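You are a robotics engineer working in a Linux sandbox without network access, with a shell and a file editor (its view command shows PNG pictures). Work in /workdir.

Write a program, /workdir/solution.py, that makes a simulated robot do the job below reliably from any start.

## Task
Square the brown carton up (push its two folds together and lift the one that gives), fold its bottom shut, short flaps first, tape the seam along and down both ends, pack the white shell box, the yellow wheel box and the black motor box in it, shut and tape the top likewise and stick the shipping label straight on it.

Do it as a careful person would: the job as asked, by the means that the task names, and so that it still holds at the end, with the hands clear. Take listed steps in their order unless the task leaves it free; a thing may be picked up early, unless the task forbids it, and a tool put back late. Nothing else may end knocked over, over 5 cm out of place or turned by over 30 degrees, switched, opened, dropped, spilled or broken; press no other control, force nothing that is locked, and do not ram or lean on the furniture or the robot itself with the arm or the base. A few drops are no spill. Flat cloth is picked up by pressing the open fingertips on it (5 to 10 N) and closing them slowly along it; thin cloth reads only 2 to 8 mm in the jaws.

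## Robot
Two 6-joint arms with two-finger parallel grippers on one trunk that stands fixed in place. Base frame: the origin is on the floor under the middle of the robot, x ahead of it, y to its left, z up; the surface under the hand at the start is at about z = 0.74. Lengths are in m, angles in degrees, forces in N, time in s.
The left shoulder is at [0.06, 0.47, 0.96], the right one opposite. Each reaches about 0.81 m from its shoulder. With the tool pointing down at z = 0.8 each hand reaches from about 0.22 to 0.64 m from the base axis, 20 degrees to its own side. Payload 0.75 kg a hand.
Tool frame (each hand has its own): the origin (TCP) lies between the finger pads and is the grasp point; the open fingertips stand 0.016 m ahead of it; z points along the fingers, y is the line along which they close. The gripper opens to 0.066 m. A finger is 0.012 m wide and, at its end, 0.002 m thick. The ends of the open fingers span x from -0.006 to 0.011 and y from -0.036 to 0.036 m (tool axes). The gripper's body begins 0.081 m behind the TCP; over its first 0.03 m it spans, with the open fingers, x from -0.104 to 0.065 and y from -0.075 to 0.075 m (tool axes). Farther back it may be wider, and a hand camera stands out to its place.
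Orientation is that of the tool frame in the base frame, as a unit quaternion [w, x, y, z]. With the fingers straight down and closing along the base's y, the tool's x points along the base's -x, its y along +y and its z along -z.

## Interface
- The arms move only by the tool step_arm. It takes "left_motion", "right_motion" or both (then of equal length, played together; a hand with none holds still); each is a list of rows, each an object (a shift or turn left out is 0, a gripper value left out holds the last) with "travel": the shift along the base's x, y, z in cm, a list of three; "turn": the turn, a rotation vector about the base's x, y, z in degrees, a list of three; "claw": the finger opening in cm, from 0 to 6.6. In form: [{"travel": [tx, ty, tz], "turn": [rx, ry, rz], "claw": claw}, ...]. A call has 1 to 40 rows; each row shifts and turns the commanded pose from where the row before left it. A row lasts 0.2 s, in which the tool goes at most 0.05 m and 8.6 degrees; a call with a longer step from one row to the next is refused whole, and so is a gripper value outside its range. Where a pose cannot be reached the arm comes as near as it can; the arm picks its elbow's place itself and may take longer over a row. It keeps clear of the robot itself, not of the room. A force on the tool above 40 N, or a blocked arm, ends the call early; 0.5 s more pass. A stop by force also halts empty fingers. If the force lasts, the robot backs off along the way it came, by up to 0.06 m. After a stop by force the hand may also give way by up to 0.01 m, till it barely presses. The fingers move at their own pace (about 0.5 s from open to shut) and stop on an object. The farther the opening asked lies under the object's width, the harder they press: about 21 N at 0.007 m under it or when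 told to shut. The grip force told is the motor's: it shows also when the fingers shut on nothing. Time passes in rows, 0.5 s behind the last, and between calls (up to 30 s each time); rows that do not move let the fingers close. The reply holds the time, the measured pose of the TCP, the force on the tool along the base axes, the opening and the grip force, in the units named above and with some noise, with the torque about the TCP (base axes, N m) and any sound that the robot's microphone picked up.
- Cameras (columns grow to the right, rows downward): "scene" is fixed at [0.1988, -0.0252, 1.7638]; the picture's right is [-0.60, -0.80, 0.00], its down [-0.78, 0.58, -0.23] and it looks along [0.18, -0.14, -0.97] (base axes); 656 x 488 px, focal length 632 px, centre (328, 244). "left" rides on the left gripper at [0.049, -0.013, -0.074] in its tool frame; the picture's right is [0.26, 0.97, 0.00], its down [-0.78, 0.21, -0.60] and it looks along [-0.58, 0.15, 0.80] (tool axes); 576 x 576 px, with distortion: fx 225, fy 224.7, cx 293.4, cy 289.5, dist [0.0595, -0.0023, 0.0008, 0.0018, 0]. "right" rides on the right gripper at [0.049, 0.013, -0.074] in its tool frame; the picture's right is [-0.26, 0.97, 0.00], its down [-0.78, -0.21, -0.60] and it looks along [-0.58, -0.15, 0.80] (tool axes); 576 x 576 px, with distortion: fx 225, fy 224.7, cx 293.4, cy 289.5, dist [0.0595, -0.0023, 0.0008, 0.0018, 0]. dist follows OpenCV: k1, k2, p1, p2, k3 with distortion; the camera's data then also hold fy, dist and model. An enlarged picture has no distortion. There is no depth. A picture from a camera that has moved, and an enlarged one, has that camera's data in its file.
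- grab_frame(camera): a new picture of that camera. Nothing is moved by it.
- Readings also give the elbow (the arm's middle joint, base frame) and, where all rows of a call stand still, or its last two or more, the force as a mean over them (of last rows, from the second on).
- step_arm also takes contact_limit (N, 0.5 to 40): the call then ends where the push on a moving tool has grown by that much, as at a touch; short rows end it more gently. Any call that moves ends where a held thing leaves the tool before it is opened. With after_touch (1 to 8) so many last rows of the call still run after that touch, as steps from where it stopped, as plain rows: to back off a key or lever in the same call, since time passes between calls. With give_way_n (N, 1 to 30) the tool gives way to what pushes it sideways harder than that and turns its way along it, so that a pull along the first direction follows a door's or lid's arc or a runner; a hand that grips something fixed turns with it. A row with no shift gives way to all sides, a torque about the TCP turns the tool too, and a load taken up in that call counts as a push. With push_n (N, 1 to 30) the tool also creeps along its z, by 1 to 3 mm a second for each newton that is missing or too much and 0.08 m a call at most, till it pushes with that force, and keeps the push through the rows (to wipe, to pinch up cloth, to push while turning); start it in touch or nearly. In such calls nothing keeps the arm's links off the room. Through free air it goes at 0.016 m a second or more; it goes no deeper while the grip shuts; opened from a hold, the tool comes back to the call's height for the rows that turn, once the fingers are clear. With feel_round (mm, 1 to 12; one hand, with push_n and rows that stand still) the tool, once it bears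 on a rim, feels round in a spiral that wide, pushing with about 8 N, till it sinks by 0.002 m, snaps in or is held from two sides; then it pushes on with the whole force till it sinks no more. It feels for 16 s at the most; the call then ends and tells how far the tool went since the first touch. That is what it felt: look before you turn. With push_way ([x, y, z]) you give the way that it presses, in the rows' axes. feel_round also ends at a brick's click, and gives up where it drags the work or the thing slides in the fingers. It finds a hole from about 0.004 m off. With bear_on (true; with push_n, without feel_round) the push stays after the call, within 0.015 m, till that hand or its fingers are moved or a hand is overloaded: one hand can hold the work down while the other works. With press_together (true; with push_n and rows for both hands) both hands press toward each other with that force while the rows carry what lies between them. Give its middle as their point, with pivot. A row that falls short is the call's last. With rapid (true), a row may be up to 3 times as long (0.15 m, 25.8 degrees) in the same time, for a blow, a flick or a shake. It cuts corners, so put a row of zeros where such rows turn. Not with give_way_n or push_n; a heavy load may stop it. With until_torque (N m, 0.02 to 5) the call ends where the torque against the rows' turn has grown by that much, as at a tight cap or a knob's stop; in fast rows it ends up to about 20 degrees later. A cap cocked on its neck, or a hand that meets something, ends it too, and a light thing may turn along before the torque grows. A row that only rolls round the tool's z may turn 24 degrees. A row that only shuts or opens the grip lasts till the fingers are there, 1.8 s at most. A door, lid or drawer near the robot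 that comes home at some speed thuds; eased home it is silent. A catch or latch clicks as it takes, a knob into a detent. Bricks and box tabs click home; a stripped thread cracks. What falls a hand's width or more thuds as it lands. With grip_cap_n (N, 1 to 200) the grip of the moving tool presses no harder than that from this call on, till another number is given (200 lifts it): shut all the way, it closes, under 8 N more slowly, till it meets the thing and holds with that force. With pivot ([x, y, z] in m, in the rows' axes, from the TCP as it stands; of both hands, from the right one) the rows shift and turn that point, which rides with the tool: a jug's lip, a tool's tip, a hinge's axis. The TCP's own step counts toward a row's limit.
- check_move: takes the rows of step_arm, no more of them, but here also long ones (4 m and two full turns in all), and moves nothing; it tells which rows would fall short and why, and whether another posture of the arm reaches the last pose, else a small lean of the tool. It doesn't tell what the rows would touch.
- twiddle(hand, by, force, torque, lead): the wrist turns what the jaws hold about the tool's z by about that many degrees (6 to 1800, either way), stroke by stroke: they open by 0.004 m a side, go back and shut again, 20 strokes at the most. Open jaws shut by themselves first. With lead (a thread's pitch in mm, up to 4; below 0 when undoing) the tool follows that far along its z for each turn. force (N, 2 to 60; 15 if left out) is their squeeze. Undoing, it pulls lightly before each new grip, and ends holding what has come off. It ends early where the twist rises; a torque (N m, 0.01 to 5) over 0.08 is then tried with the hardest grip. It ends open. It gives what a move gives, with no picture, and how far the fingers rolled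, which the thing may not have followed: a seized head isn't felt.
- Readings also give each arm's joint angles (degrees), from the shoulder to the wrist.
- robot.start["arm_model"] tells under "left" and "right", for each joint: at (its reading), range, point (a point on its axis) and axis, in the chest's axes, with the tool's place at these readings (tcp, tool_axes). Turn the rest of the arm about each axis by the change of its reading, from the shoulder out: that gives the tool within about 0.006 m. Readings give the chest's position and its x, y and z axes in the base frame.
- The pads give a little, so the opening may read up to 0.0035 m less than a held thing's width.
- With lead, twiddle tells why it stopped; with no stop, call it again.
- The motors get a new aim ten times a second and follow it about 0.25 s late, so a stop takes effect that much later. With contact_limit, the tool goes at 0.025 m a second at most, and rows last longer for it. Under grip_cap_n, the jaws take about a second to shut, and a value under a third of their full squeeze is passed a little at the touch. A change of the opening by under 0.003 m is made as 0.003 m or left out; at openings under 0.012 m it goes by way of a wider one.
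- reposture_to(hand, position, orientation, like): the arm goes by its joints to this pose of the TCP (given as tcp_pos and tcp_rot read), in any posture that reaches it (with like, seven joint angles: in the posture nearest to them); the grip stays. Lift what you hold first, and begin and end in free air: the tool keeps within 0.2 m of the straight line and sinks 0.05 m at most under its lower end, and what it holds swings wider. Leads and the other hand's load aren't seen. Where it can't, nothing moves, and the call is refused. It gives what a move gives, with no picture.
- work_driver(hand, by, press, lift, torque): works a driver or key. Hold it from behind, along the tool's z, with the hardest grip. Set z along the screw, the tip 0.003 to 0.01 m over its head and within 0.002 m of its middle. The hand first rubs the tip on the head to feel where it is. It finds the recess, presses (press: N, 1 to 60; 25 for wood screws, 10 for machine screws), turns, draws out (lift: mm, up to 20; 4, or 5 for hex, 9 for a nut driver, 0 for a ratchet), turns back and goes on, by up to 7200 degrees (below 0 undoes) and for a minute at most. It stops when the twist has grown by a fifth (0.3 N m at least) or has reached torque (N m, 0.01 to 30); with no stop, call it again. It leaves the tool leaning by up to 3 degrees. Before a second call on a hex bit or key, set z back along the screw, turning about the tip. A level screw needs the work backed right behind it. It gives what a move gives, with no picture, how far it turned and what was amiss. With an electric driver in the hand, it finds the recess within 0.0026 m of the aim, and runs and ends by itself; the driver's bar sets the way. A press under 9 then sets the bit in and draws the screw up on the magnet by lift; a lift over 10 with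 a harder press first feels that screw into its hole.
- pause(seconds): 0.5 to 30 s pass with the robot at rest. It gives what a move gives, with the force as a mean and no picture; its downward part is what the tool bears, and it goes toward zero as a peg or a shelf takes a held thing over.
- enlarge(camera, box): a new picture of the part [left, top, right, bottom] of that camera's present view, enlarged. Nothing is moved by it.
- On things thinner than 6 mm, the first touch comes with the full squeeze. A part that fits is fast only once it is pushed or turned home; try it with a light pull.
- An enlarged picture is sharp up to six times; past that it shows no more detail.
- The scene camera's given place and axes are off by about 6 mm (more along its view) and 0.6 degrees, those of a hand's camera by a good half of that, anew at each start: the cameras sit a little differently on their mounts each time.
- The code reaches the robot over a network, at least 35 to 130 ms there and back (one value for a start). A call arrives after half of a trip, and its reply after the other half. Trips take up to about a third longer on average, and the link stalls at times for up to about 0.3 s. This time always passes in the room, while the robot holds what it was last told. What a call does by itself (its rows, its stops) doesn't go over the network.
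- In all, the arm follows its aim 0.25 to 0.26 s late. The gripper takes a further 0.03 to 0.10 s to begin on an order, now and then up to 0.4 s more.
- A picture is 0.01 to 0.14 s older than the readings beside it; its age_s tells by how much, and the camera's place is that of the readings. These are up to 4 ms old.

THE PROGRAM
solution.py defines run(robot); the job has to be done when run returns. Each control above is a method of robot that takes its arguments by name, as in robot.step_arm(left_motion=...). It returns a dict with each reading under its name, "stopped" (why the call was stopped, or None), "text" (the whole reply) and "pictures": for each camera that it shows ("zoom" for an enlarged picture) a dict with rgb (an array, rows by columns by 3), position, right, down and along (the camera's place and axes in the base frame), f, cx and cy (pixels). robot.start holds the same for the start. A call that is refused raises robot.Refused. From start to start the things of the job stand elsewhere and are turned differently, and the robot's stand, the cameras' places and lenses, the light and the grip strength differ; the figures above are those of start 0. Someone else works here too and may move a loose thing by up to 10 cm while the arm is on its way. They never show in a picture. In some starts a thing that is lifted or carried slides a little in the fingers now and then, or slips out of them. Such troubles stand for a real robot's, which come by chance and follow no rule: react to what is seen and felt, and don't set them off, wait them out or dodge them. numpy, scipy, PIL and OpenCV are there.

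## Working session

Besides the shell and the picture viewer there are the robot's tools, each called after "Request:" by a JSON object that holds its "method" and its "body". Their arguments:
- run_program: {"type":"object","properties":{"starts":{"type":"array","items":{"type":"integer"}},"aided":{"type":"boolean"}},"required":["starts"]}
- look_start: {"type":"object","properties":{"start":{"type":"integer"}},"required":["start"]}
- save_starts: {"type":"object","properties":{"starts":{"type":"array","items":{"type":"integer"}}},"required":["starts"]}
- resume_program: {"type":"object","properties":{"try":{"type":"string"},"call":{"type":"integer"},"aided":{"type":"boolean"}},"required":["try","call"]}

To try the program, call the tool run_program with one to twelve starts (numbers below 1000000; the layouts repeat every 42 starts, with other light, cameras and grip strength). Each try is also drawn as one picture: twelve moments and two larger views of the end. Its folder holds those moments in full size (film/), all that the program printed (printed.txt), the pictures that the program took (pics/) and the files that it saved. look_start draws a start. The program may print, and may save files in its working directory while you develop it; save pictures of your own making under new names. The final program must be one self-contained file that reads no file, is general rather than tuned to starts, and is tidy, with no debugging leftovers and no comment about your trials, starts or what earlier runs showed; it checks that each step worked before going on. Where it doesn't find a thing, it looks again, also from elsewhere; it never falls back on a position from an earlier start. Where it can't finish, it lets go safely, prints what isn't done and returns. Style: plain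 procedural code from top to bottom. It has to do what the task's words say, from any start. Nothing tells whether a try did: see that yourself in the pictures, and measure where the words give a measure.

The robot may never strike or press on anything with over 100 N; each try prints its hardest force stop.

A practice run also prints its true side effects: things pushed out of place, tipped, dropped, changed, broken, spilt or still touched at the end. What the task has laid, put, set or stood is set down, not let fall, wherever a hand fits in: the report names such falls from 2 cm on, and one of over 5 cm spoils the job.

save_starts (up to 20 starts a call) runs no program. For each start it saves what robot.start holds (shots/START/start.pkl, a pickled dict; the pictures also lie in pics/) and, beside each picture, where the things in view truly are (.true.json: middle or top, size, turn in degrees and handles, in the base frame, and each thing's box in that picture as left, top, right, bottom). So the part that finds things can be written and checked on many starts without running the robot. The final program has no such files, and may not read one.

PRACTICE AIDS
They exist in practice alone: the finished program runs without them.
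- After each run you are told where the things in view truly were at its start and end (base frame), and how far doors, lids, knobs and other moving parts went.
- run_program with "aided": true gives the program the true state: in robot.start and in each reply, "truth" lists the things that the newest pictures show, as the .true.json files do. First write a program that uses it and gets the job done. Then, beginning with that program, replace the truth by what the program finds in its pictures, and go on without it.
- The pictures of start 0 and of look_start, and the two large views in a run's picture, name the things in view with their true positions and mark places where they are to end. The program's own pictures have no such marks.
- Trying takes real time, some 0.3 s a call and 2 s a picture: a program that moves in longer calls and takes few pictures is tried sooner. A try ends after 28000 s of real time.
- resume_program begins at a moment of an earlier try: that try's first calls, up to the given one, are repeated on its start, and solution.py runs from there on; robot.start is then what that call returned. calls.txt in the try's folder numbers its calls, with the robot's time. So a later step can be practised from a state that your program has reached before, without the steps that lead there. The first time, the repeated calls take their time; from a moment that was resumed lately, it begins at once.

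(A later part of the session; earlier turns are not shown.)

```bash
cd /workdir && cat dev/core.py dev/kin.py
```

```text
import itertools
import math
import re
import numpy as np
import cv2
from scipy import fft
from scipy.spatial.transform import Rotation

HANDS = ("left", "right")
UP = np.array([0.0, 0.0, 1.0])
S = {}  # the robot, its last readings and the poses that it was last told


class Trouble(Exception):
    """A step of the job can't be done."""


def need(result, why):
    if not result:
        raise Trouble(why)
    return result


def unit(v):
    v = np.asarray(v, float)
    return v / np.linalg.norm(v)


def rot(axis, degrees):
    return Rotation.from_rotvec(unit(axis) * math.radians(degrees)).as_matrix()


def rotvec(R):
    return np.degrees(Rotation.from_matrix(R).as_rotvec())


def from_rotvec(v):
    return Rotation.from_rotvec(np.radians(v)).as_matrix()


def tool_axes(z, y):
    """Tool orientation with the fingers along z, closing along y as nearly as may be."""
    z = unit(z)
    y = unit(np.asarray(y, float) - z * np.dot(y, z))
    return np.column_stack([np.cross(y, z), y, z])


def heading(degrees):
    return np.array([math.cos(math.radians(degrees)), math.sin(math.radians(degrees)), 0.0])


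def bearing(v):
    return math.degrees(math.atan2(v[1], v[0]))


def slant(toward, tilt, roll=0.0):
    """Tool orientation that points down, tilted toward a bearing; unrolled, the fingers close level."""
    return rot(UP, toward) @ rot([0, 1, 0], 180 - tilt) @ rot(UP, roll)


DOWN = tool_axes([0, 0, -1], [0, 1, 0])


def note(reply):
    if "left_tcp_pos" in reply:
        S["last"] = reply
    if "truth" in reply:
        S["truth"] = reply["truth"]
    return reply


def read_pose(hand):
    w, x, y, z = S["last"][hand + "_tcp_rot"]
    return np.array(S["last"][hand + "_tcp_pos"]), Rotation.from_quat([x, y, z, w]).as_matrix()


def pose(hand):
    """The true pose of a tool: the reading, corrected for the errors of the joints' zeros."""
    (p, R), (q, Q) = arm_pose(hand, joints(hand)), arm_pose(hand, joints(hand) + S["errors"][hand][6:])
    position, axes = read_pose(hand)
    return q + Q @ R.T @ (position - p), Q @ R.T @ axes


def force(hand):
    return np.array(S["last"][hand + "_ft_force"])


def opening(hand):
    return S["last"][hand + "_opening"]


def joints(hand):
    return np.delete(S["last"][hand + "_joint angles"], 2)


def begin(robot):
    S.clear()
    S["robot"] = robot
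    note(robot.start)
    S["errors"] = {"left": np.zeros(12), "right": np.zeros(12), "scene": np.zeros(6)}
    S["aim"] = {h: pose(h) for h in HANDS}
    S["told"] = {h: read_pose(h) for h in HANDS}
    S["rub"] = {h: np.zeros(6) for h in HANDS}
    S["trim"] = {h: np.zeros(3) for h in HANDS}
    S["bent"] = {h: None for h in HANDS}
    S["gripping"] = {h: False for h in HANDS}


def between(start, end, share):
    return start[0] + (end[0] - start[0]) * share, from_rotvec(rotvec(end[1] @ start[1].T) * share) @ start[1]


def flipped(hand):
    """Whether the wrist is bent upward."""
    return joints(hand)[4] < 0


def command_for(hand, p, R, flip=None):
    """The pose to ask for, so that the arm gets to the wanted one in spite of its friction and sag."""
    p = within_reach(hand, p + S["trim"][hand], R, 0.598)
    q = solve_arm(hand, p, R, flipped(hand) if flip is None else flip)
    if q is None:
        return p, R
    if S["bent"][hand] is not None:
        step = (q - S["bent"][hand] + 180) % 360 - 180
        S["rub"][hand] = np.clip(S["rub"][hand] + step / 0.1, -1, 1)
    S["bent"][hand] = q
    upper, fore = math.cos(math.radians(90 - UPPER_BEND - q[1])), math.cos(math.radians(90 - q[1] - q[2]))
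    ahead = R[:, 2] @ heading(q[0] if hand == "right" else -q[0])
    sag = np.array([0, 1.2 * upper + 0.85 * fore + 0.2 * ahead, 0.35 * fore, 0, 0.1 * ahead, 0])
    return arm_pose(hand, q - S["errors"][hand][6:] + FRICTION * S["rub"][hand] - sag)


def follow(ways, speed=0.16, spin=36.0, claw=None, **options):
    """Leads the hands through lists of poses (with an opening, if it is to change); tells why it ended early."""
    hands = list(ways)
    told = {h: [S["told"][h]] for h in hands}
    widths = {h: {0: claw[h]} if h in (claw or {}) else {} for h in hands}
    at, arrivals = {h: S["aim"][h] for h in hands}, [0]
    for places in zip(*ways.values()):
        ends = {h: (np.asarray(place[0], float), place[1]) for h, place in zip(hands, places)}
        for h, place in zip(hands, places):
            widths[h].update({arrivals[-1]: place[2]} if len(place) > 2 else {})
        n = max(steps(at[h], ends[h], 0.2 * speed, 0.2 * spin) for h in hands)
        for i in range(1, n + 1):
            goal = {h: command_for(h, *between(at[h], ends[h], i / n)) for h in hands}
            parts = max(steps(told[h][-1], goal[h], 0.049, 8.5) for h in hands)
            for h in hands:
                told[h] += [between(told[h][-1], goal[h], j / parts) for j in range(1, parts + 1)]
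        at = ends
        arrivals.append(len(told[hands[0]]) - 1)
    rows = {h: [{"travel": [float(v) for v in (q - p) * 100], "turn": [float(v) for v in rotvec(Q @ R.T)]}
                for (p, R), (q, Q) in zip(told[h], told[h][1:])] for h in hands}
    for h in hands:
        for k, width in widths[h].items():
            rows[h][k]["claw"] = float(width) * 100
            S["gripping"][h] = False
    for first in range(0, arrivals[-1], 40):
        reply = note(S["robot"].step_arm(**{h + "_motion": rows[h][first:first + 40] for h in hands}, **options))
        if reply["stopped"] or "out of reach" in reply["text"]:
            wanted, brushed = dict(S["aim"]), re.search(r"row (\d+) .(\w+) hand.*left the tool", reply["text"])
            for h in HANDS if reply["stopped"] else hands:
                S["aim"][h], S["told"][h] = pose(h), read_pose(h)
            if brushed and not S["gripping"][brushed[2]]:  # a flap that passes between open fingers counts as held and lost
                left = max(1, sum(arrival >= first + int(brushed[1]) for arrival in arrivals[1:]))
                return follow({h: ways[h][-left:] if h in ways else left * [wanted[h]] for h in HANDS}, speed, spin, **options)
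            untrim(*(HANDS if reply["stopped"] else hands))
            return reply["stopped"] or "out of reach"
    for h in hands:
        S["aim"][h], S["told"][h] = at[h], told[h][-1]
    return None


def steps(start, end, length, angle):
    return max(1, math.ceil(np.linalg.norm(end[0] - start[0]) / length - 1e-6),
               math.ceil(np.linalg.norm(rotvec(end[1] @ start[1].T)) / angle - 1e-6))


def go(hand, p=None, R=None, claw=None, **options):
    p = S["aim"][hand][0] if p is None else p
    R = S["aim"][hand][1] if R is None else R
    return follow({hand: [(p, R)]}, claw=None if claw is None else {hand: claw}, **options)


def shift(hand, by, **options):
    return go(hand, S["aim"][hand][0] + np.asarray(by, float), **options)


def grip(hand, width, **options):
    S["gripping"][hand] = width == 0
    note(S["robot"].step_arm(**{hand + "_motion": [{"claw": width * 100}, {}, {}, {}]}, **options))
    return opening(hand)


def raw_view(camera, box=None):
    """A new picture, or an enlarged part of one, with the camera's place as it is told."""
    if box is None:
        pic = note(S["robot"].grab_frame(camera=camera))["pictures"][camera]
    else:
        pic = note(S["robot"].enlarge(camera=camera, box=[int(v) for v in box]))["pictures"]["zoom"]
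    pic = {key: np.array(value) if isinstance(value, list) else value for key, value in pic.items()}
    return {"camera": camera, "pic": pic, "joints": None if camera == "scene" else joints(camera)}


def corrected(view):
    position, turn = camera_error(view, S["errors"])
    return {**view["pic"], "position": position, **{k: turn @ view["pic"][k] for k in ("right", "down", "along")}}


def picture(camera, box=None):
    return corrected(raw_view(camera, box))


def project(pic, points):
    d = np.asarray(points, float) - pic["position"]
    depth = np.maximum(d @ pic["along"], 1e-3)
    x, y = d @ pic["right"] / depth, d @ pic["down"] / depth
    if "dist" in pic:
        k1, k2, p1, p2, k3 = pic["dist"]
        r2 = np.minimum(x * x + y * y, 8.0)
        s = 1 + r2 * (k1 + r2 * (k2 + r2 * k3))
        x, y = (x * s + 2 * p1 * x * y + p2 * (r2 + 2 * x * x), y * s + p1 * (r2 + 2 * y * y) + 2 * p2 * x * y)
    return np.stack([pic["cx"] + pic["f"] * x, pic["cy"] + pic.get("fy", pic["f"]) * y], -1)


def rays(pic, pixels):
    pixels = np.asarray(pixels, float)
    u = (pixels[..., 0] - pic["cx"]) / pic["f"]
    v = (pixels[..., 1] - pic["cy"]) / pic.get("fy", pic["f"])
    x, y = u, v
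    if "dist" in pic:
        k1, k2, p1, p2, k3 = pic["dist"]
        for _ in range(12):
            r2 = x * x + y * y
            s = 1 + r2 * (k1 + r2 * (k2 + r2 * k3))
            x, y = ((u - 2 * p1 * x * y - p2 * (r2 + 2 * x * x)) / s, (v - p1 * (r2 + 2 * y * y) - 2 * p2 * x * y) / s)
    return x[..., None] * pic["right"] + y[..., None] * pic["down"] + pic["along"]


def on_level(pic, pixels, z):
    d = rays(pic, pixels)
    return pic["position"] + d * ((z - pic["position"][2]) / d[..., 2])[..., None]


def miss(hand):
    """How far the hand stands from where it is wanted."""
    return pose(hand)[0] - S["aim"][hand][0]


def settle(*hands, tolerance=0.0015, tries=2):
    """In free air: trims the commands till the hands really stand where they are wanted."""
    for _ in range(tries):
        off = [h for h in hands if np.linalg.norm(miss(h)) > tolerance]
        for h in off:
            S["trim"][h] = np.clip(S["trim"][h] - 0.9 * miss(h), -0.025, 0.025)
        if not off or follow({h: [S["aim"][h]] for h in off}):
            return


def reach(hand, p, R=None, **options):
    stopped = go(hand, p, R, **options)
    if not stopped:
        settle(hand)
    return stopped


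def claws(**widths):
    rows = {h + "_motion": [{"claw": w * 100}, {}, {}] for h, w in widths.items()}
    note(S["robot"].step_arm(**rows))


def swing_way(hand, start, end, parts=8):
    """A straight way between two poses on which the wrist turns the way round that its joints allow."""
    q0, q1 = [solve_arm(hand, within_reach(hand, p, R, 0.6), R) for p, R in (start, end)]
    way = [(start[0] + (end[0] - start[0]) * s, arm_pose(hand, q0 + (q1 - q0) * s)[1]) for s in np.arange(1, parts) / parts]
    return [(within_reach(hand, p, R), R) for p, R in way] + [end]


def swing(goals, **options):
    """Takes the hands through free air to these poses."""
    claw = {h: goal[2] for h, goal in goals.items() if len(goal) > 2}
    stopped = follow({h: swing_way(h, S["aim"][h], goal[:2]) for h, goal in goals.items()}, claw=claw, **options)
    if not stopped:
        settle(*goals)
    return stopped


def lead(ways, gain=0.8, **options):
    """Like follow, against a load: after each pose the commands are trimmed by what the hands fell short."""
    for places in zip(*ways.values()):
        stopped = follow({h: [place] for h, place in zip(ways, places)}, **options)
        if stopped:
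            return stopped
        for h in ways:
            S["trim"][h] = np.clip(S["trim"][h] - gain * miss(h), -0.035, 0.035)
    return None


def untrim(*hands):
    for h in hands:
        S["trim"][h] = np.zeros(3)


def reposture(hand, p, R, flip=False):
    """Moves an arm by its joints, also to the other side of the wrist's dead centre."""
    untrim(hand)
    told = command_for(hand, np.asarray(p, float), R, flip)
    x, y, z, w = Rotation.from_matrix(told[1]).as_quat()
    like = np.insert(solve_arm(hand, *told, flip), 2, 0.0)
    reply = note(S["robot"].reposture_to(hand=hand, position=[float(v) for v in told[0]],
                                         orientation=[float(v) for v in (w, x, y, z)], like=[float(v) for v in like]))
    S["aim"][hand], S["told"][hand] = (np.asarray(p, float), R), told
    return reply["stopped"]


def pause(seconds):
    note(S["robot"].pause(seconds=seconds))


SHOULDER = {"left": np.array([0.06, 0.47, 0.96]), "right": np.array([0.06, -0.47, 0.96])}
UPPER_ARM, UPPER_BEND, FOREARM, HAND_LENGTH = 0.3059, 11.15, 0.3, 0.1997
FRICTION = np.array([0.18, 0.8, 0.45, 0.21, 0.28, 0.2])  # degrees by which each joint trails its command
YIELD = np.array([0.25, 0.22, 0.3, 1.3, 0.55, 5.5])  # degrees by which each joint gives per N m
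RANGES = np.array([[-175, 175], [-104, 70], [2, 178], [-175, 175], [-105, 126], [-175, 175]], float)


def solve_arm(hand, p, R, flip=False):
    """The six joint angles for a tool pose, or None where the wrist is out of reach."""
    side = 1 if hand == "right" else -1
    d = np.asarray(p) - HAND_LENGTH * R[:, 2] - SHOULDER[hand]
    span = np.linalg.norm(d)
    if not 0.05 < span < UPPER_ARM + FOREARM - 1e-4:
        return None
    pan = math.degrees(math.atan2(d[1], d[0]))
    rise = math.degrees(math.asin(d[2] / span))
    upper = rise + math.degrees(math.acos((UPPER_ARM ** 2 + span ** 2 - FOREARM ** 2) / (2 * UPPER_ARM * span)))
    fore = rise - math.degrees(math.acos((FOREARM ** 2 + span ** 2 - UPPER_ARM ** 2) / (2 * FOREARM * span)))
    lean = 90 - UPPER_BEND - upper
    M = (rot(UP, pan) @ rot([0, 1, 0], -fore)).T @ R
    bend = math.degrees(math.acos(np.clip(M[0, 2], -1, 1)))
    roll = math.degrees(math.atan2(M[1, 2], -M[2, 2]))
    if flip:
        bend, roll = -bend, roll - math.copysign(180, roll)
    N = (rot([1, 0, 0], roll) @ rot([0, 1, 0], bend)).T @ M
    twist = math.degrees(math.atan2(N[2, 1], N[1, 1]))
    return np.array([side * pan, lean, 90 - fore - lean, side * roll, bend, side * twist])


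def within_reach(hand, p, R, span=0.585):
    """The place, drawn in toward the shoulder where it would stretch the arm too far."""
    wrist = p - HAND_LENGTH * R[:, 2] - SHOULDER[hand]
    return p - unit(wrist) * max(0.0, np.linalg.norm(wrist) - span)


def arm_pose(hand, q):
    side = 1 if hand == "right" else -1
    pan = side * q[0]
    upper, fore = math.radians(90 - UPPER_BEND - q[1]), math.radians(90 - q[1] - q[2])
    out = UPPER_ARM * math.cos(upper) + FOREARM * math.cos(fore)
    up = UPPER_ARM * math.sin(upper) + FOREARM * math.sin(fore)
    R = (rot(UP, pan) @ rot([0, 1, 0], -math.degrees(fore)) @ rot([1, 0, 0], side * q[3]) @ rot([0, 1, 0], q[4])
         @ rot([1, 0, 0], side * q[5]) @ rot([0, 1, 0], 90))
    return SHOULDER[hand] + out * heading(pan) + up * UP + HAND_LENGTH * R[:, 2], R


def exerting(hand, p, R, *loads):
    """The pose to aim at, so that the soft arm stands at this one while it exerts forces at points (tool axes)."""
    q = solve_arm(hand, p, R, flipped(hand))
    if q is None:
        return p, R
    torques = np.zeros(6)
    for joint, step in enumerate(np.eye(6) * 0.01):
        moved, turned = arm_pose(hand, q + step)
        torques[joint] = sum(push @ (moved - p + (turned - R) @ point) for push, point in loads) / math.radians(0.01)
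    return arm_pose(hand, q + YIELD * torques)
```

```bash
cd /workdir && cat dev/find.py dev/shapes.py dev/fit.py
```

```text
NEAR, WIDE = [0.004, 0.004, 0.002, 2], [0.009, 0.009, 0.002, 5]  # how far a guess may be off in place and bearing
HEIGHTS = {"feeder": 0.075, "gun": 0.029, "white": 0.034, "yellow": 0.015, "black": 0.018}  # of their middles, on the table
BEARINGS = {"feeder": range(-45, 46, 4), "gun": range(-30, 46, 4), "white": range(-90, 90, 4), "yellow": range(-90, 90, 5),
            "black": range(-90, 90, 6)}
LEFT_PART, RIGHT_PART = (np.array([0.43, 0.13, TABLE]), (0.27, 0.3)), (np.array([0.38, -0.4, TABLE]), (0.2, 0.36))
SURE = 0.3  # the least match at which a thing counts as seen


def clearest(shape, x, pics):
    return sorted(pics, key=lambda pic: -len(traced(shape, x, [], pic)[0]))[:5]


def locate(shape, centre, span, yaws, pics):
    """Where within that span of the centre a shape matches the pictures best, and how well."""
    guesses = candidates(shape, centre, span, yaws, pics)
    return max((fit(shape, x, NEAR, clearest(shape, x, pics)) for x in guesses), key=lambda found: found[1])


def refit(shape, guess, pics, spread=WIDE):
    return fit(shape, fit(shape, guess, spread, pics)[0], np.array(spread) * 0.4, pics)


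def accept(name, x, quality):
    if quality > SURE:
        S["things"].update(solids_of(name, x))
    return quality > SURE


def find(name, pics):
    """Measures where a thing lies, in the neighbourhood of its last known place; tells whether it is there."""
    shape, guess = shape_of(name), numbers_of(S["things"][name])
    x, quality = refit(shape, guess, pics)
    if quality < SURE + 0.08:
        yaws = guess[3] + np.array(BEARINGS.get(name, range(-30, 31, 4)))
        x, quality = max((x, quality), locate(shape, guess[:3], (0.12, 0.12), yaws, pics), key=lambda found: found[1])
    return accept(name, x, quality)


def look_over(target, turn):
    """Pictures of a part of the table, from above and from three sides."""
    hand, side = ("left", 130) if target[1] > -0.1 else ("right", -130)
    rest(*HANDS)
    return [sight("scene")] + [look(target, 0.38, 28, 1.08, **{hand: side + turn + step})[0] for step in (-60, 0, 60)]


def search(name, pics=None):
    """Looks for a thing all over its part of the table, and again from elsewhere till it is found."""
    centre, span = RIGHT_PART if name == "gun" else LEFT_PART
    for offset, turn in ((0, 0), (0.14, 30), (-0.14, -30), (0, 60)):
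        pics = pics or look_over(centre + offset * heading(90), turn)
        if accept(name, *locate(shape_of(name), centre + HEIGHTS[name] * UP, span, BEARINGS[name], pics)):
            return
        pics = None
    raise Trouble(f"the {name} can't be found")


def fit_carton(guess, pics):
    """The carton's state, near a guess of it, that matches the pictures best; and how well it does."""
    shape, spread = carton_shape(guess), np.array([0.018, 0.018, 0.003, 6] + ([5, 6, 6, 6, 6] if guess["shear"] > 10 else 5 * [1]))
    x, quality = refit(shape, carton_numbers(guess), pics, spread)
    if not guess["lying"]:
        other = x
        for k in (7, 8, 5, 6):
            other = max((np.r_[other[:k], angle, other[k + 1:]] for angle in [other[k], *range(-64, 92, 4)]),
                        key=lambda numbers: np.dot(match(shape, numbers, pics, 1), [1, -0.15]))
        other, better = fit(shape, other, 0.3 * spread, pics)
        x, quality = (other, better) if better > quality + 0.004 else (x, quality)
    return carton_from(x, guess["lying"], guess["far"]), quality


def find_carton(guesses, pics, span=(0.12, 0.12)):
    """Measures how the carton stands, which one of the guesses tells roughly; tells whether it was found."""
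    found = [fit_carton(guess, clearest(carton_shape(guess), carton_numbers(guess), pics)) for guess in guesses]
    for guess in guesses:
        if max(quality for _, quality in found) < SURE + 0.06:
            numbers = carton_numbers(guess)
            x, _ = locate(carton_shape(guess), numbers[:3], span, numbers[3] + np.arange(-42, 43, 3), pics)
            guess = carton_from(np.r_[x, numbers[4:]], guess["lying"], guess["far"])
            found.append(fit_carton(guess, clearest(carton_shape(guess), x, pics)))
    carton, quality = max(found, key=lambda both: both[1])
    if quality > SURE:
        S["carton"] = carton
    return quality > SURE


def see_carton(*guesses, hands=HANDS):
    """Looks at the carton, and again from elsewhere till it is found as it was or in one of these states."""
    guesses, pics = guesses or [S["carton"]], []
    lying, middle = guesses[0]["lying"], guesses[0]["middle"]
    view = (middle, 0.36, 32, 1.0) if lying else (middle + 0.0505 * UP, 0.3, 42, middle[2] + 0.19)
    for turn in (20 * lying, 55, -30, 90):
        pics += look(*view, **{hand: 90 + turn if hand == "left" else -90 - turn for hand in hands})
        if len(pics) > 1 and find_carton(guesses, pics):
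            return S["carton"]
    raise Trouble("the carton can't be found")


def expected(**changes):
    return {**S["carton"], **changes}


def standing():
    """The middle of the standing carton's rim, and the way that its seam runs."""
    return S["carton"]["middle"] + 0.0505 * UP, S["carton"]["axes"][:, 0]


def tape_seen(pics):
    """Whether a more orange band runs along the seam and down both ends."""
    (rim, seam), bodies = standing(), wired(carton_boards(S["carton"]))[1]
    spots = [(x, 0.005) for x in (-0.09, -0.045, 0, 0.045, 0.09)] + [(-0.116, -0.03), (0.116, -0.03)]
    contrast = np.zeros(len(spots))
    for (k, (x, height)), pic in itertools.product(enumerate(spots), pics):
        points = rim + x * seam + height * UP + np.outer([-0.05, -0.009, 0.009, 0.05], across(seam))
        pixels = np.float32(project(pic, points))[None]
        if cv2.remap(pic["mask"], pixels, None, cv2.INTER_NEAREST).all() and not hidden(pic["position"], points, bodies).any():
            colours = np.log(cv2.remap(cv2.blur(pic["rgb"], (3, 3)), pixels, None, cv2.INTER_LINEAR)[0] + 10.0)
            orange = colours[:, 0] - colours[:, 2]
            contrast[k] = max(contrast[k], orange[1:3].min() - orange[[0, 3]].mean())
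    S["contrast"] = contrast
    return contrast.min() > 0.08


def see_gun():
    """Measures how the gun sits in the right hand; tells whether it was seen there."""
    (p, R), (handle, axes) = pose("right"), S["gun"]

    def seated(x):
        turned = from_rotvec(x[3:]) @ axes
        return handle + x[:3] + 0.05 * (axes - turned)[:, 0], turned

    def shape(x):
        return gun_shape(p + R @ seated(x)[0], R @ seated(x)[1])

    x, quality = refit(shape, np.zeros(6), [sight("right")], [0.004, 0.0015, 0.004, 2, 3, 3])
    if quality > SURE:
        S["gun"] = seated(x)
    return quality > SURE


BOARD = 0.0035
OPEN, SHUT = np.zeros(4), np.full(4, 90.0)  # how far the short flaps and the long flaps are folded in
LABEL = np.array([0.09, 0.06, 0.0002])


def carton_from(x, lying, far):
    """A carton's state from its place, its bearing, the angle between its walls and the angles of the flaps at one end."""
    return {"middle": np.array(x[:3]) + lying * 0.075 * sin(x[4]) * UP, "axes": rot(UP, x[3]) @ rot([1, 0, 0], 90 * lying),
            "shear": x[4], "flaps": np.array(x[5:9]), "lying": lying, "far": far}


def carton_numbers(carton):
    """The numbers of a carton that rests on the table."""
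    height = BOARD if carton["lying"] else 0.0515 + 0.075 * cos(carton["far"][0])
    return np.r_[carton["middle"][:2], TABLE + height, bearing(carton["axes"][:, 0]), carton["shear"], carton["flaps"]]


def carton_boards(carton):
    ways = np.array([[1.0, 0, 0], heading(carton["shear"])])
    parts = []
    for k, (side, way, width, half, gap) in enumerate(2 * [(0.11 * ways[0], ways[1], 0.15, 0.047, 0.008)]
                                                      + 2 * [(0.075 * ways[1], -ways[0], 0.22, 0.0512, 0.0055)]):
        out = (-1) ** k * np.array([way[1], -way[0], 0])
        middle = (-1) ** k * side + BOARD / 2 * out
        parts.append((middle, [way, out, UP], (width, BOARD, 2 * half)))
        for end, angle in ((UP, carton["flaps"][k]), (-UP, carton["far"][k])):
            onward, face = cos(angle) * end - sin(angle) * out, cos(angle) * out + sin(angle) * end
            parts.append((middle + half * end + 0.038 * onward, [way, face, onward], (width - gap, BOARD, 0.076)))
    return [solid(carton["middle"] + carton["axes"] @ centre, carton["axes"] @ np.transpose(axes), size) for centre, axes, size in parts]


def carton_shape(carton):
    """The carton's shape from its numbers; those left out stay as they are."""
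    numbers, behind = carton_numbers(carton), [corners(thing) for thing in others()]
    return lambda x: wired(carton_boards(carton_from(np.r_[x, numbers[len(x):]], carton["lying"], carton["far"])), behind)


def gun_shape(handle, axes):
    """The gun's handle, and the rings on its roll."""
    edges, bodies = wired([solid(handle + 0.005 * axes[:, 0], axes, (0.1275, 0.0216, 0.026))])
    circle = np.array([heading(angle) for angle in range(0, 361, 10)])
    rings = [handle + ([0.1295, 0.0265, height] + radius * arc) @ axes.T for radius, height, arc in (
        (0.0546, 0.024, circle), (0.038, 0.024, circle), (0.0367, 0.024, circle), (0.014, 0.0285, circle[::2]),
        (0.0546, -0.024, circle[17:21]))]
    return np.vstack([edges] + [np.stack([ring[:-1], ring[1:]], 1) for ring in rings]), bodies


def solids_of(name, x):
    """The room that a thing takes up, by parts. The feeder's place is that of its label, the gun's that of its handle."""
    origin, axes = np.array(x[:3]), rot(UP, x[3])
    parts = {"feeder": {"feeder": ((0, 0, 0), LABEL), "housing": ((0.0425, 0, -0.0385), (0.108, 0.118, 0.073))},
             "gun": {"gun": ((0, 0, 0), (0.14, 0.024, 0.03)), "roll": ((0.1295, 0.0265, 0), (0.1, 0.1, 0.058))}}
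    return {part: solid(origin + axes @ offset, axes, size)
            for part, (offset, size) in parts.get(name, {name: ((0, 0, 0), BOX_SIZES.get(name, LABEL))}).items()}


def shape_of(name):
    """A thing's shape from its place and bearing."""
    if name == "gun":
        return lambda x: gun_shape(np.array(x[:3]), rot(UP, x[3]))
    behind = [corners(board) for board in carton_boards(S["carton"])] if "carton" in S and name != "label" else []
    return lambda x: wired(solids_of(name, x).values(), behind)


def numbers_of(thing):
    return np.r_[thing["centre"], bearing(thing["axes"][:, 0])]


TURNS = 12  # directions in which edges are told apart
CUBE_EDGES = np.array([(i, i | bit) for i in range(8) for bit in (1, 2, 4) if not i & bit])
PLAIN = 51  # of 255: what a place without an edge scores on the whole
DICE = np.random.default_rng(0)


def corners(thing):
    return thing["centre"] + block(*[(-half, half) for half in thing["size"] / 2]) @ thing["axes"].T


def wired(solids, behind=()):
    """A shape: the edges of these solids, and the bodies that may hide them."""
    bodies = np.array([corners(thing) for thing in solids])
    return bodies[:, CUBE_EDGES].reshape(-1, 2, 3), np.array([*bodies, *behind])


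def hidden(eye, points, bodies):
    sides = bodies[:, [1, 2, 4]] - bodies[:, :1]
    inverse, margin = np.linalg.inv(sides), 0.0004 / np.linalg.norm(sides, axis=2)
    start = np.einsum("ni,nij->nj", eye - bodies[:, 0], inverse)
    way = np.float32(inverse.transpose(2, 0, 1)) @ np.float32(points - eye).T + 1e-9
    one, two = [np.float32(face - start).T[..., None] / way for face in (margin, 1 - margin)]
    enter, leave = np.minimum(one, two).max(0), np.maximum(one, two).min(0)
    return ((enter < np.minimum(leave, 1)) & (leave > 0)).any(0)


def edge_maps(pic):
    """How much each pixel looks like a straight edge, for each direction: sharp, and blurred in two steps."""
    if "edges" not in pic:
        light = np.log(pic["rgb"].astype(np.float32) + 15) @ np.complex64([0.3 + 0.8j, 0.5 + 0.4j, 0.2 - 1.2j])
        waves = fft.fft2(np.pad(light, 12, "edge"))
        v, u = np.meshgrid(*[np.float32(2 * np.pi * fft.fftfreq(n)) for n in waves.shape], indexing="ij", sparse=True)
        steps = []
        for angle in np.arange(TURNS) * 180 / TURNS:
            along, aside = u * cos(angle) + v * sin(angle), v * cos(angle) - u * sin(angle)
            kernel = aside * np.exp(-0.5 * np.minimum((3.2 * along) ** 2 + (0.85 * aside) ** 2, 30))
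            steps.append(np.abs(fft.ifft2(waves * kernel))[12:-12, 12:-12])
        around = np.sqrt(cv2.GaussianBlur(sum(step ** 2 for step in steps) / TURNS, (0, 0), 2.5) + 0.004 ** 2)
        free = cv2.erode(pic["mask"], np.ones((5, 5), np.uint8)) > 0
        sharp = np.vstack([np.uint8(np.where(free, np.minimum(85 * step / around, 255), PLAIN)) for step in steps])
        pic["edges"] = [sharp] + [cv2.GaussianBlur(sharp, (0, 0), blur) for blur in (1.2, 2.5)]
    return pic["edges"]


def traced(shape, x, spread, pic):
    """Pixels along the shape's visible edges, how they move with its numbers, and where their direction's map begins."""
    edges, bodies = shape(x)
    lengths = np.linalg.norm(np.diff(project(pic, edges), axis=1)[:, 0], axis=1)
    counts = np.where(np.linalg.norm(edges[:, 1] - edges[:, 0], axis=1) > 0.00355, np.minimum(lengths / 5 + 1, 60), 0).astype(int)
    which = np.repeat(np.arange(len(edges)), counts)
    share = ((np.arange(len(which)) - (np.cumsum(counts) - counts)[which] + 0.5) / counts[which])[:, None]

    def points(edges, onward=0.0):
        return edges[which, 0] + (share + onward) * (edges[which, 1] - edges[which, 0])

    pixels, (height, width) = project(pic, points(edges)), pic["mask"].shape
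    seen = ((pixels > 2) & (pixels < [width - 2, height - 2])).all(1)
    seen[seen] = pic["mask"][tuple(pixels[seen, ::-1].astype(int).T)] > 0
    seen[seen] = ~hidden(pic["position"], points(edges)[seen], bodies)
    which, share, pixels = which[seen], share[seen], pixels[seen]
    slopes = np.zeros((len(spread), *pixels.shape))
    for k, step in enumerate(np.diag(spread)):
        slopes[k] = (project(pic, points(shape(x + 0.1 * step)[0])) - pixels) / 0.1
    du, dv = (project(pic, points(edges, 0.01)) - pixels).T
    return pixels - 0.5, slopes, np.round(np.arctan2(dv, du) / np.pi * TURNS) % TURNS * height


def agreement(trace, pic, blur, steps):
    """For each step in the shape's numbers: how much of an edge there is at the traced pixels in all."""
    pixels, slopes, first_row = trace
    if not len(pixels):
        return np.zeros(len(steps))
    u, v = [np.float32(pixels[:, k]) + np.float32(steps) @ np.float32(slopes[..., k]) for k in (0, 1)]
    v = np.float32(first_row) + np.clip(v, 0, len(pic["mask"]) - 1)
    found = cv2.remap(edge_maps(pic)[blur], u, v, cv2.INTER_LINEAR, borderValue=PLAIN)
    return (found.sum(1, dtype=float) - PLAIN * len(pixels)) / 255


def fit(shape, guess, spread, pics):
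    """The numbers, near the guess, with which a shape's edges match the pictures best; and how well they do, up to 1."""
    guess, spread = np.array(guess, float), np.array(spread, float)
    x = guess
    for scale, blur in ((1, 2), (0.4, 1), (0.15, 0)):
        traces = [traced(shape, x, spread, pic) for pic in pics]
        count = sum(len(trace[0]) for trace in traces) + 20

        def worth(steps):
            found = sum(agreement(trace, pic, blur, steps) for trace, pic in zip(traces, pics))
            return found / count - 0.002 * np.sum((steps + (x - guess) / spread) ** 2, axis=1)

        steps = DICE.normal(size=(1500 if scale == 1 else 200, len(x))) * scale
        steps[0] = 0
        for shrink in 0.6 ** np.arange(1, 9):
            best = steps[np.argsort(-worth(steps))[:20]]
            mixed = DICE.choice(best[:8], 200) + 0.6 * (DICE.choice(best, 200) - DICE.choice(best, 200))
            jumps = DICE.normal(size=mixed.shape) * scale * np.where(DICE.random(mixed.shape) < 0.7 / len(x), 1, 0.2 * shrink)
            steps = np.vstack([best, mixed + jumps])
        quality, x = worth(best[:1])[0], x + best[0] * spread
    return x, quality


def match(shape, x, pics, blur=0):
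    """How much of an edge the pictures show along a shape's visible edges, and at how many pixels it was looked for."""
    traces = [traced(shape, x, [], pic) for pic in pics]
    return sum(agreement(trace, pic, blur, np.zeros((1, 0)))[0] for trace, pic in zip(traces, pics)), sum(len(t[0]) for t in traces)


def plan_view(pics, centre, span):
    """The pictures laid over each other, as seen from far above; what lies at the centre's height is sharp."""
    size = np.round(np.array(span) / 0.001).astype(int)
    plan = {"position": centre + 100 * UP, "right": heading(0), "down": heading(-90), "along": -UP, "f": 100 / 0.002,
            "cx": size[0] / 2, "cy": size[1] / 2}
    points = on_level(plan, np.stack(np.meshgrid(*map(np.arange, size)), -1) + 0.5, centre[2])
    total, weights = 0, 0.001
    for pic in pics:
        pixels, offset = np.float32(project(pic, points) - 0.5), pic["position"] - points
        free = cv2.erode(cv2.remap(pic["mask"], pixels, None, cv2.INTER_NEAREST), np.ones((9, 9), np.uint8))
        weight = cv2.blur(free, (9, 9)) * np.sqrt(pic["f"]) * np.maximum(offset[..., 2], 0) ** 2 / np.linalg.norm(offset, axis=-1) ** 3
        total, weights = total + weight[..., None] * cv2.remap(pic["rgb"], pixels, None, cv2.INTER_LINEAR), weights + weight
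    return {**plan, "rgb": total / weights[..., None], "mask": np.uint8(weights > 500)}


def candidates(shape, centre, span, yaws, pics):
    """The likeliest places and bearings of a shape within this span of the centre."""
    points = shape([*centre, 0])[0].reshape(-1, 3)
    margin = np.linalg.norm((points - centre)[:, :2], axis=1).max()
    plan = plan_view(pics, level(centre, points[:, 2].max() - 0.002), np.add(span, margin))
    steps = np.array(list(itertools.product(*[np.arange(-half, half, 0.004) for half in span])))
    scores = []
    for yaw in yaws:
        pixels, slopes, rows = traced(lambda xy: shape([*xy, centre[2], yaw]), centre[:2], [1, 1], plan)
        lengthwise = rows == round(-yaw / 180 * TURNS) % TURNS * len(plan["mask"])
        means = [agreement((pixels[part], slopes[:, part], rows[part]), plan, 1, steps) / (part.sum() + 1) for part in (lengthwise, ~lengthwise)]
        scores.append(np.minimum(*means) + 0.25 * sum(means))
    scores = np.array(scores)
    best, found = scores.max(0), []
    for _ in range(5):
        k = best.argmax()
        found.append([*(centre[:2] + steps[k]), centre[2], yaws[scores[:, k].argmax()]])
        best[np.linalg.norm(steps - steps[k], axis=1) < 0.015] = -1
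    return found
```

```bash
cd /workdir && cat dev/spy.py && sed -n 1,187p dev/dbg.py | grep -n "^def " && cat dev/b.sh && ls runs | tail -30
```

```text
TRUE_NAMES={"white":"white shell box","yellow":"yellow wheel box","black":"black motor box","feeder":"shipping label","gun":"red tape gun","label":"shipping label"}
SHIFT=np.zeros(3)
def listed(name): return any(t["name"]==name for t in S.get("truth",[]))
_note=note
def note(reply):
    _note(reply)
    if "truth" in reply and "pictures" in reply and reply["pictures"]:
        for t in reply["truth"]: S.setdefault("seen",{})[t["name"]]={**t,"call":getattr(S["robot"],"n",0)}
    return reply
def fresh(name,calls=8):
    t=S.get("seen",{}).get(name)
    return t if t and t.get("call",0)>=S["robot"].n-calls else None
def true_carton(lying):
    d={n[13:]:fresh(n) for n in S.get("seen",{}) if n.startswith("brown carton") and "inside" not in n and fresh(n) and "centre" in fresh(n)}
    th=[180-d[k]["now"] if k=="back wall" else d[k]["now"] for k in d if k.endswith(" wall") and "now" in d[k]]
    if len(d)<4 or not th: return None
    th=np.mean(th)
    slope=np.array([cos(th),sin(th),0]); N={"left":np.cross(slope,UP),"front":np.array([0,1.,0])}; N["right"]=-N["left"]; N["back"]=-N["front"]
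    O={"left":np.array([0.11,0,0]),"right":np.array([-0.11,0,0]),"front":0.075*slope,"back":-0.075*slope}
    src=[];dst=[]
    for k,t in d.items():
        side=k.split()[0] if k else "front"; o=O[side]+0.0018*N[side]
        if k.endswith("flap"):
            z=UP if "bottom" in k else -UP; o=o+0.0505*z+0.038*(z*cos(t["now"])-N[side]*sin(t["now"]))
        src.append(o); dst.append(t["centre"])
    src=np.array(src,float); dst=np.array(dst); R=Rotation.align_vectors(dst-dst.mean(0),src-src.mean(0))[0].as_matrix(); m=dst.mean(0)-R@src.mean(0)
    if not lying: sz=np.sign(R[2,2]); sx=np.sign(R[:,0]@heading(SEAM)); sy=sx*sz
    else: sy=np.sign(R[2,1]); sz=-np.sign(R[0,2]); sx=sy*sz
    A=R*[sx,sy,sz]; end="bottom" if sz>0 else "top"; far="top" if sz>0 else "bottom"
    order=(["left","right"][::int(sx)])+(["front","back"][::int(sy)])
    flaps=np.array([d[n+" "+end+" flap"]["now"] if n+" "+end+" flap" in d else np.nan for n in order])
    fars=[d[n+" "+far+" flap"]["now"] for n in order if n+" "+far+" flap" in d]
    X=unit(level(A[:,0],0)); B=np.column_stack([X,across(X),UP]) if not lying else np.column_stack([X,UP,-across(X)])
    return dict(middle=m,axes=B,shear=th if sx*sy>0 else 180-th,flaps=flaps,far=fars,tilt=np.linalg.norm(rotvec(A@B.T)))
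def ints(v,k=1): return "["+" ".join("-" if np.isnan(a) else "%d"%round(a*k) for a in v)+"]"
QUAL=[]
_accept=accept
def accept(name,x,quality):
    t=fresh(TRUE_NAMES[name],30 if S["step"]=="bearings" else 4); out="no truth"
    if t:
        c=np.array(t["handles"][0] if name=="gun" else t["centre"]); yaw=t["yaw"]+90*(name in("feeder","label"))
        out="err %s %.1f"%(ints(x[:3]-c,1e3),(x[3]-yaw+90)%180-90)+(" TILT %.0f"%t["tilt"] if t["tilt"]>3 else "")
    old=S["things"].get(name)
    print("   %s %s %.0f q%.2f %s"%(name,ints(x[:3],1e3),x[3],quality,out),"moved "+ints(x[:3]-old["centre"],1e3) if old else "")
    return _accept(name,x,quality)
_find=find
def find(name,pics):
    log_look("thing",pics,S["things"][name],fresh(TRUE_NAMES[name]),name=name); return _find(name,pics)
_search=search
def search(name,pics=None):
    if pics is None: print("SEARCH",name)
    elif name=="feeder": log_look("survey",pics,None,dict(S.get("seen",{})))
    return _search(name,pics)
_fit_carton=fit_carton
def fit_carton(guess,pics):
    r=_fit_carton(guess,pics); QUAL.append(r[1]); return r
_find_carton=find_carton
def find_carton(guesses,pics,*a):
    QUAL.clear(); ok=_find_carton(guesses,pics,*a); c=S.get("carton",guesses[0]); t=true_carton(c["lying"])
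    if len(pics)<12: log_look("carton",pics,list(guesses),t,found=ok)
    out="   %s %s %.1f th%.0f %s q%s"%(("lie" if c["lying"] else "std") if ok else "NOT FOUND",ints(c["middle"],1e3),bearing(c["axes"][:,0]),c["shear"],ints(c["flaps"]),ints(QUAL,100))
    if t: out+=" err %s %.1f %.0f %s"%(ints(c["middle"]-t["middle"],1e3),bearing(c["axes"][:,0])-bearing(t["axes"][:,0]),c["shear"]-t["shear"],ints(c["flaps"]-t["flaps"]))+(" TILT %.0f"%t["tilt"] if t["tilt"]>3 else ""); S["true_carton"]=t
    print(out); return ok
_tape_seen=tape_seen
def tape_seen(pics):
    r=_tape_seen(pics); log_look("tape",pics,None,None); print("   tape",ints(S["contrast"],100),r); return r
_refit=refit
def refit(*a):
    r=_refit(*a); S["quality"]=r[1]; return r
_sight=sight
LASTPIC=[None]
def sight(camera):
    LASTPIC[0]=_sight(camera); return LASTPIC[0]
_see_gun=see_gun
def see_gun():
    before=S["gun"]; r=_see_gun(); log_look("held",LASTPIC[:],before,fresh("red tape gun",1),pose=pose("right"),seen=S["gun"])
    if not r: print("   GUN NOT SEEN q%.2f"%S["quality"])
    return r
def gl(tag):
    rim,X=S["frame"]; p,R=pose("right"); L=np.column_stack([X,across(X),UP]); h,G=S["gun"]; t=fresh("red tape gun",2); out=""
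    if t and "true_carton" in S:
        c=np.array(t["centre"]); hh=np.array(t["handles"][0]); d=unit(c-hh); w=unit(np.cross(d,-R[:,1])); u=rot(w,-10.7)@d; tc=S["true_carton"]; X2=tc["axes"][:,0]
        out="true(before) "+ints((hh+np.column_stack([u,np.cross(w,u),w])@ROLLER-tc["middle"]-0.0505*UP)@tc["axes"],1e3)
    print("%-8s"%tag,S["robot"].n,"est",ints(roller_place(rim,X),1e3),"pry %.1f piv %.1f q%.2f"%(math.degrees(math.asin(G[1,0])),math.degrees(math.asin(G[2,0])),S["quality"]),"F",ints(force("right")@L),"ease %.1f"%ease("right",p,R),out,file=SIDE)
def peek(tag,cams=("scene",),lying=False):
    """dev: a picture for the truth, and one line of state"""
    for c in cams: LASTPIC[0]=_raw_view(c)
    S["seen"]={n:t for n,t in S.get("seen",{}).items() if t.get("call",0)>S["robot"].n-len(cams)}
    t=true_carton(lying); out="%-8s %d "%(tag,S["robot"].n)+" ".join("%s e%s F%s o%.0f g%.0f"%(h[0],ints(miss(h),1e3),ints(force(h)),opening(h)*1e3,S["last"][h+"_gripper_force"]) for h in HANDS)
    if t: out+=" | %s %.1f th%.0f %s"%(ints(t["middle"],1e3),bearing(t["axes"][:,0]),t["shear"],ints(t["flaps"]))+(" TILT %.0f"%t["tilt"] if t["tilt"]>2 else "")
    print(out)
def peek2(tag,cams=("scene","right")):
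    """as peek, in the carton's axes"""
    for c in cams: _raw_view(c)
    S["seen"]={n:t for n,t in S.get("seen",{}).items() if t.get("call",0)>S["robot"].n-len(cams)}; A=S["carton"]["axes"]
    t=true_carton(False) if cams else None; out="%-7s"%tag+" ".join("%s e%s F%s g%.0f"%(h[0],ints(miss(h)@A,1e3),ints(force(h)@A),S["last"][h+"_gripper_force"]) for h in HANDS)
    if t: out+=" | %s %.1f th%.0f %s"%(ints((t["middle"]-S["carton"]["middle"])@A,1e3),bearing(t["axes"][:,0])-bearing(A[:,0]),t["shear"],ints(t["flaps"]))+(" TILT %.0f"%t["tilt"] if t["tilt"]>2 else "")
    print(out)
7:def dbg_cam(camera):
18:def zoom_at(camera, point, size):
29:def T(name):
40:def show(tag="", hands=HANDS):
49:def carton_state(tag=""):
61:def sd(x): return math.sin(math.radians(x))
62:def cd(x): return math.cos(math.radians(x))
63:def P(name): return np.array(T("brown carton " + name)["centre"])
64:def A_(name):
101:def mark(name):
105:def run(robot):
145:def tube():
159:def st(t,hands=HANDS):
170:def see(name):
178:def log_look(kind,pics,guess,true,**more):
184:def print(*a,file=None,**k):
#!/bin/bash
cd /workdir; bash dev/mk.sh core kin plan close cal look fit boxes flat shapes find tape flip pack label job dbg spy x
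098_start32
098_start5
099_start28
100_start0
100_start10
100_start16
100_start19
100_start29
100_start32
100_start33
100_start5
101_start0
101_start10
101_start16
101_start19
101_start29
101_start32
101_start33
101_start5
102_start29
103_start29
104_start29
105_start29
106_start29
107_start29
108_start19
109_start19
110_start19
111_start19
112_start29
```

```bash
cd /workdir && ls runs/112_start29 runs/112_start29/* | head -80; cut -c1-150 runs/112_start29/log.txt | head -70
```

```text
runs/112_start29/aims.pkl
runs/112_start29/calls.txt
runs/112_start29/film.png
runs/112_start29/log.txt
runs/112_start29/printed.txt
runs/112_start29/side.txt
runs/112_start29/solution.py
runs/112_start29/texts.txt
runs/112_start29/views.pkl

runs/112_start29:
aims.pkl
calls.txt
film
film.png
log.txt
pics
printed.txt
side.txt
solution.py
texts.txt
views.pkl

runs/112_start29/film:
00_280s.png
01_295s.png
02_319s.png
03_336s.png
04_357s.png
05_386s.png
06_386s.png
07_406s.png
08_416s.png
09_439s.png
10_464s.png
11_469s.png

runs/112_start29/pics:
247_right.json
247_right.png
251_right.json
251_right.png
253_right.json
253_right.png
255_scene.json
255_scene.png
256_zoom.json
256_zoom.png
258_zoom.json
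258_zoom.png
260_zoom.json
260_zoom.png
262_zoom.json
262_zoom.png
264_zoom.json
264_zoom.png
266_zoom.json
266_zoom.png
268_zoom.json
268_zoom.png
270_zoom.json
270_zoom.png
271_right.json
271_right.png
273_zoom.json
273_zoom.png
274_right.json
274_right.png
276_zoom.json
276_zoom.png
278_right.json
278_right.png
280_zoom.json
280_zoom.png
281_right.json
281_right.png
283_zoom.json
283_zoom.png
284_right.json
284_right.png
restored 101 call 213
  !! call 220 heard: rip
125,-50  222 est [121 0 -41] F [11 6 -6] true [126 2 -46] carton [0 1 1] 0.4 th90
{'name': 'red tape gun', 'centre': [0.516, -0.366, 0.944], 'size': [0.307, 0.125, 0.058], 'yaw': 129.0, 'tilt': 90, 'foot_top_z': [0.787, 1.1], 'handl
125,-6   224 est [118 1 4] F [4 0 -8] true [125 3 -4] carton [0 1 1] 0.4 th90
{'name': 'red tape gun', 'centre': [0.516, -0.364, 0.988], 'size': [0.307, 0.125, 0.058], 'yaw': 129.0, 'tilt': 90, 'foot_top_z': [0.83, 1.145], 'hand
123,8    226 est [108 2 24] F [-1 0 -8] true [113 2 16] carton [0 1 1] 0.3 th90
108,20   228 est [100 3 32] F [6 6 -3] true [106 3 25] carton [0 1 1] 0.3 th90
98,20    230 est [93 3 28] F [5 6 -1] true [100 5 23] carton [0 1 1] 0.3 th90
92,17    232 est [92 0 20] F [4 7 0] true [96 2 19] carton [0 1 1] 0.3 th90
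88,14    234 est [95 -3 15] F [2 6 3] true [94 2 15] carton [0 1 1] 0.3 th90
  !! call 235 heard: snap, rip
84,14    236 est [87 -7 13] F [1 7 4] true [85 -6 13] carton [0 1 1] 0.3 th90
  !! call 238 heard: rip
65,14    239 est [68 -4 11] F [1 -6 -5] true [58 0 14] carton [0 1 1] 0.3 th90
  !! call 241 heard: rip
45,14    242 est [51 0 11] F [2 -5 -2] true [39 5 14] carton [0 1 1] 0.3 th90
  !! call 245 heard: rip
10,14    246 est [13 1 11] F [2 -5 -2] true [4 5 13] carton [0 3 2] 0.3 th90
  !! call 248 heard: rip
-30,14   249 est [-26 -1 11] F [3 -5 -1] true [-34 2 13] carton [0 3 1] 0.2 th90
  !! call 251 heard: rip
-70,14   252 est [-67 0 12] F [5 -4 -2] true [-73 3 12] carton [-1 2 2] 0.2 th90
  !! call 254 heard: rip, rip
-97,14   255 est [-104 -1 10] F [6 -6 -2] true [-105 4 6] carton [-10 -3 7] 0.1 th90
-114,13  259 est [-122 3 10] F [7 -5 -8] true [-133 4 8] carton [0 3 1] 0.2 th90
-121,8   262 est [-124 4 11] F [9 -6 -8] true [-135 6 9] carton [0 3 1] 0.2 th90
-125,1   265 est [-129 2 5] F [1 1 -2] true [-137 4 3] carton [0 3 1] 0.2 th90
-127,-6  268 est [-131 1 -2] F [-2 2 -1] true [-138 2 -2] carton [0 3 1] 0.2 th90
-129,-12 271 est [-134 0 -8] F [-2 1 -1] true [-141 3 -9] carton [0 3 1] 0.2 th90
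-127,-11 273 est [-126 3 4] F [10 -7 -6] true [-133 4 0] carton [0 3 1] 0.2 th90
-127,-11 275 est [-125 2 -6] F [-2 2 -1] true [-131 2 -10] carton [0 3 1] 0.2 th90
-127,-11 277 est [-124 1 -14] F [-4 3 -4] true [-131 2 -18] carton [0 3 1] 0.2 th90
-125,-11 279 est [-119 2 -14] F [-10 7 -4] true [-125 1 -17] carton [0 3 1] 0.2 th90
-125,-14 281 est [-113 -1 -13] F [-9 4 -2] true [-126 -8 -26] carton [0 3 1] 0.2 th90
-125,-30 283 est [-113 3 -21] F [-2 1 -2] true [-126 -5 -33] carton [0 3 1] 0.2 th90
-125,-52 285 est [-112 3 -43] F [-4 1 -3] true [-127 -3 -57] carton [0 3 1] 0.2 th90
## MARK down call 285 t=457.4
-180,-30 288 est [-178 5 -22] F [-8 6 -1] true [-189 4 -21] carton [0 3 1] 0.2 th90
  !! call 289 heard: snap
-180,70  290 est [-174 2 82] F [8 -7 -10] true [-184 1 84] carton [0 3 1] 0.2 th90
-100,100 292 est [-97 -117 110] F [-4 3 1] true [-107 -118 114] carton [0 3 1] 0.2 th90
## END call 293
```

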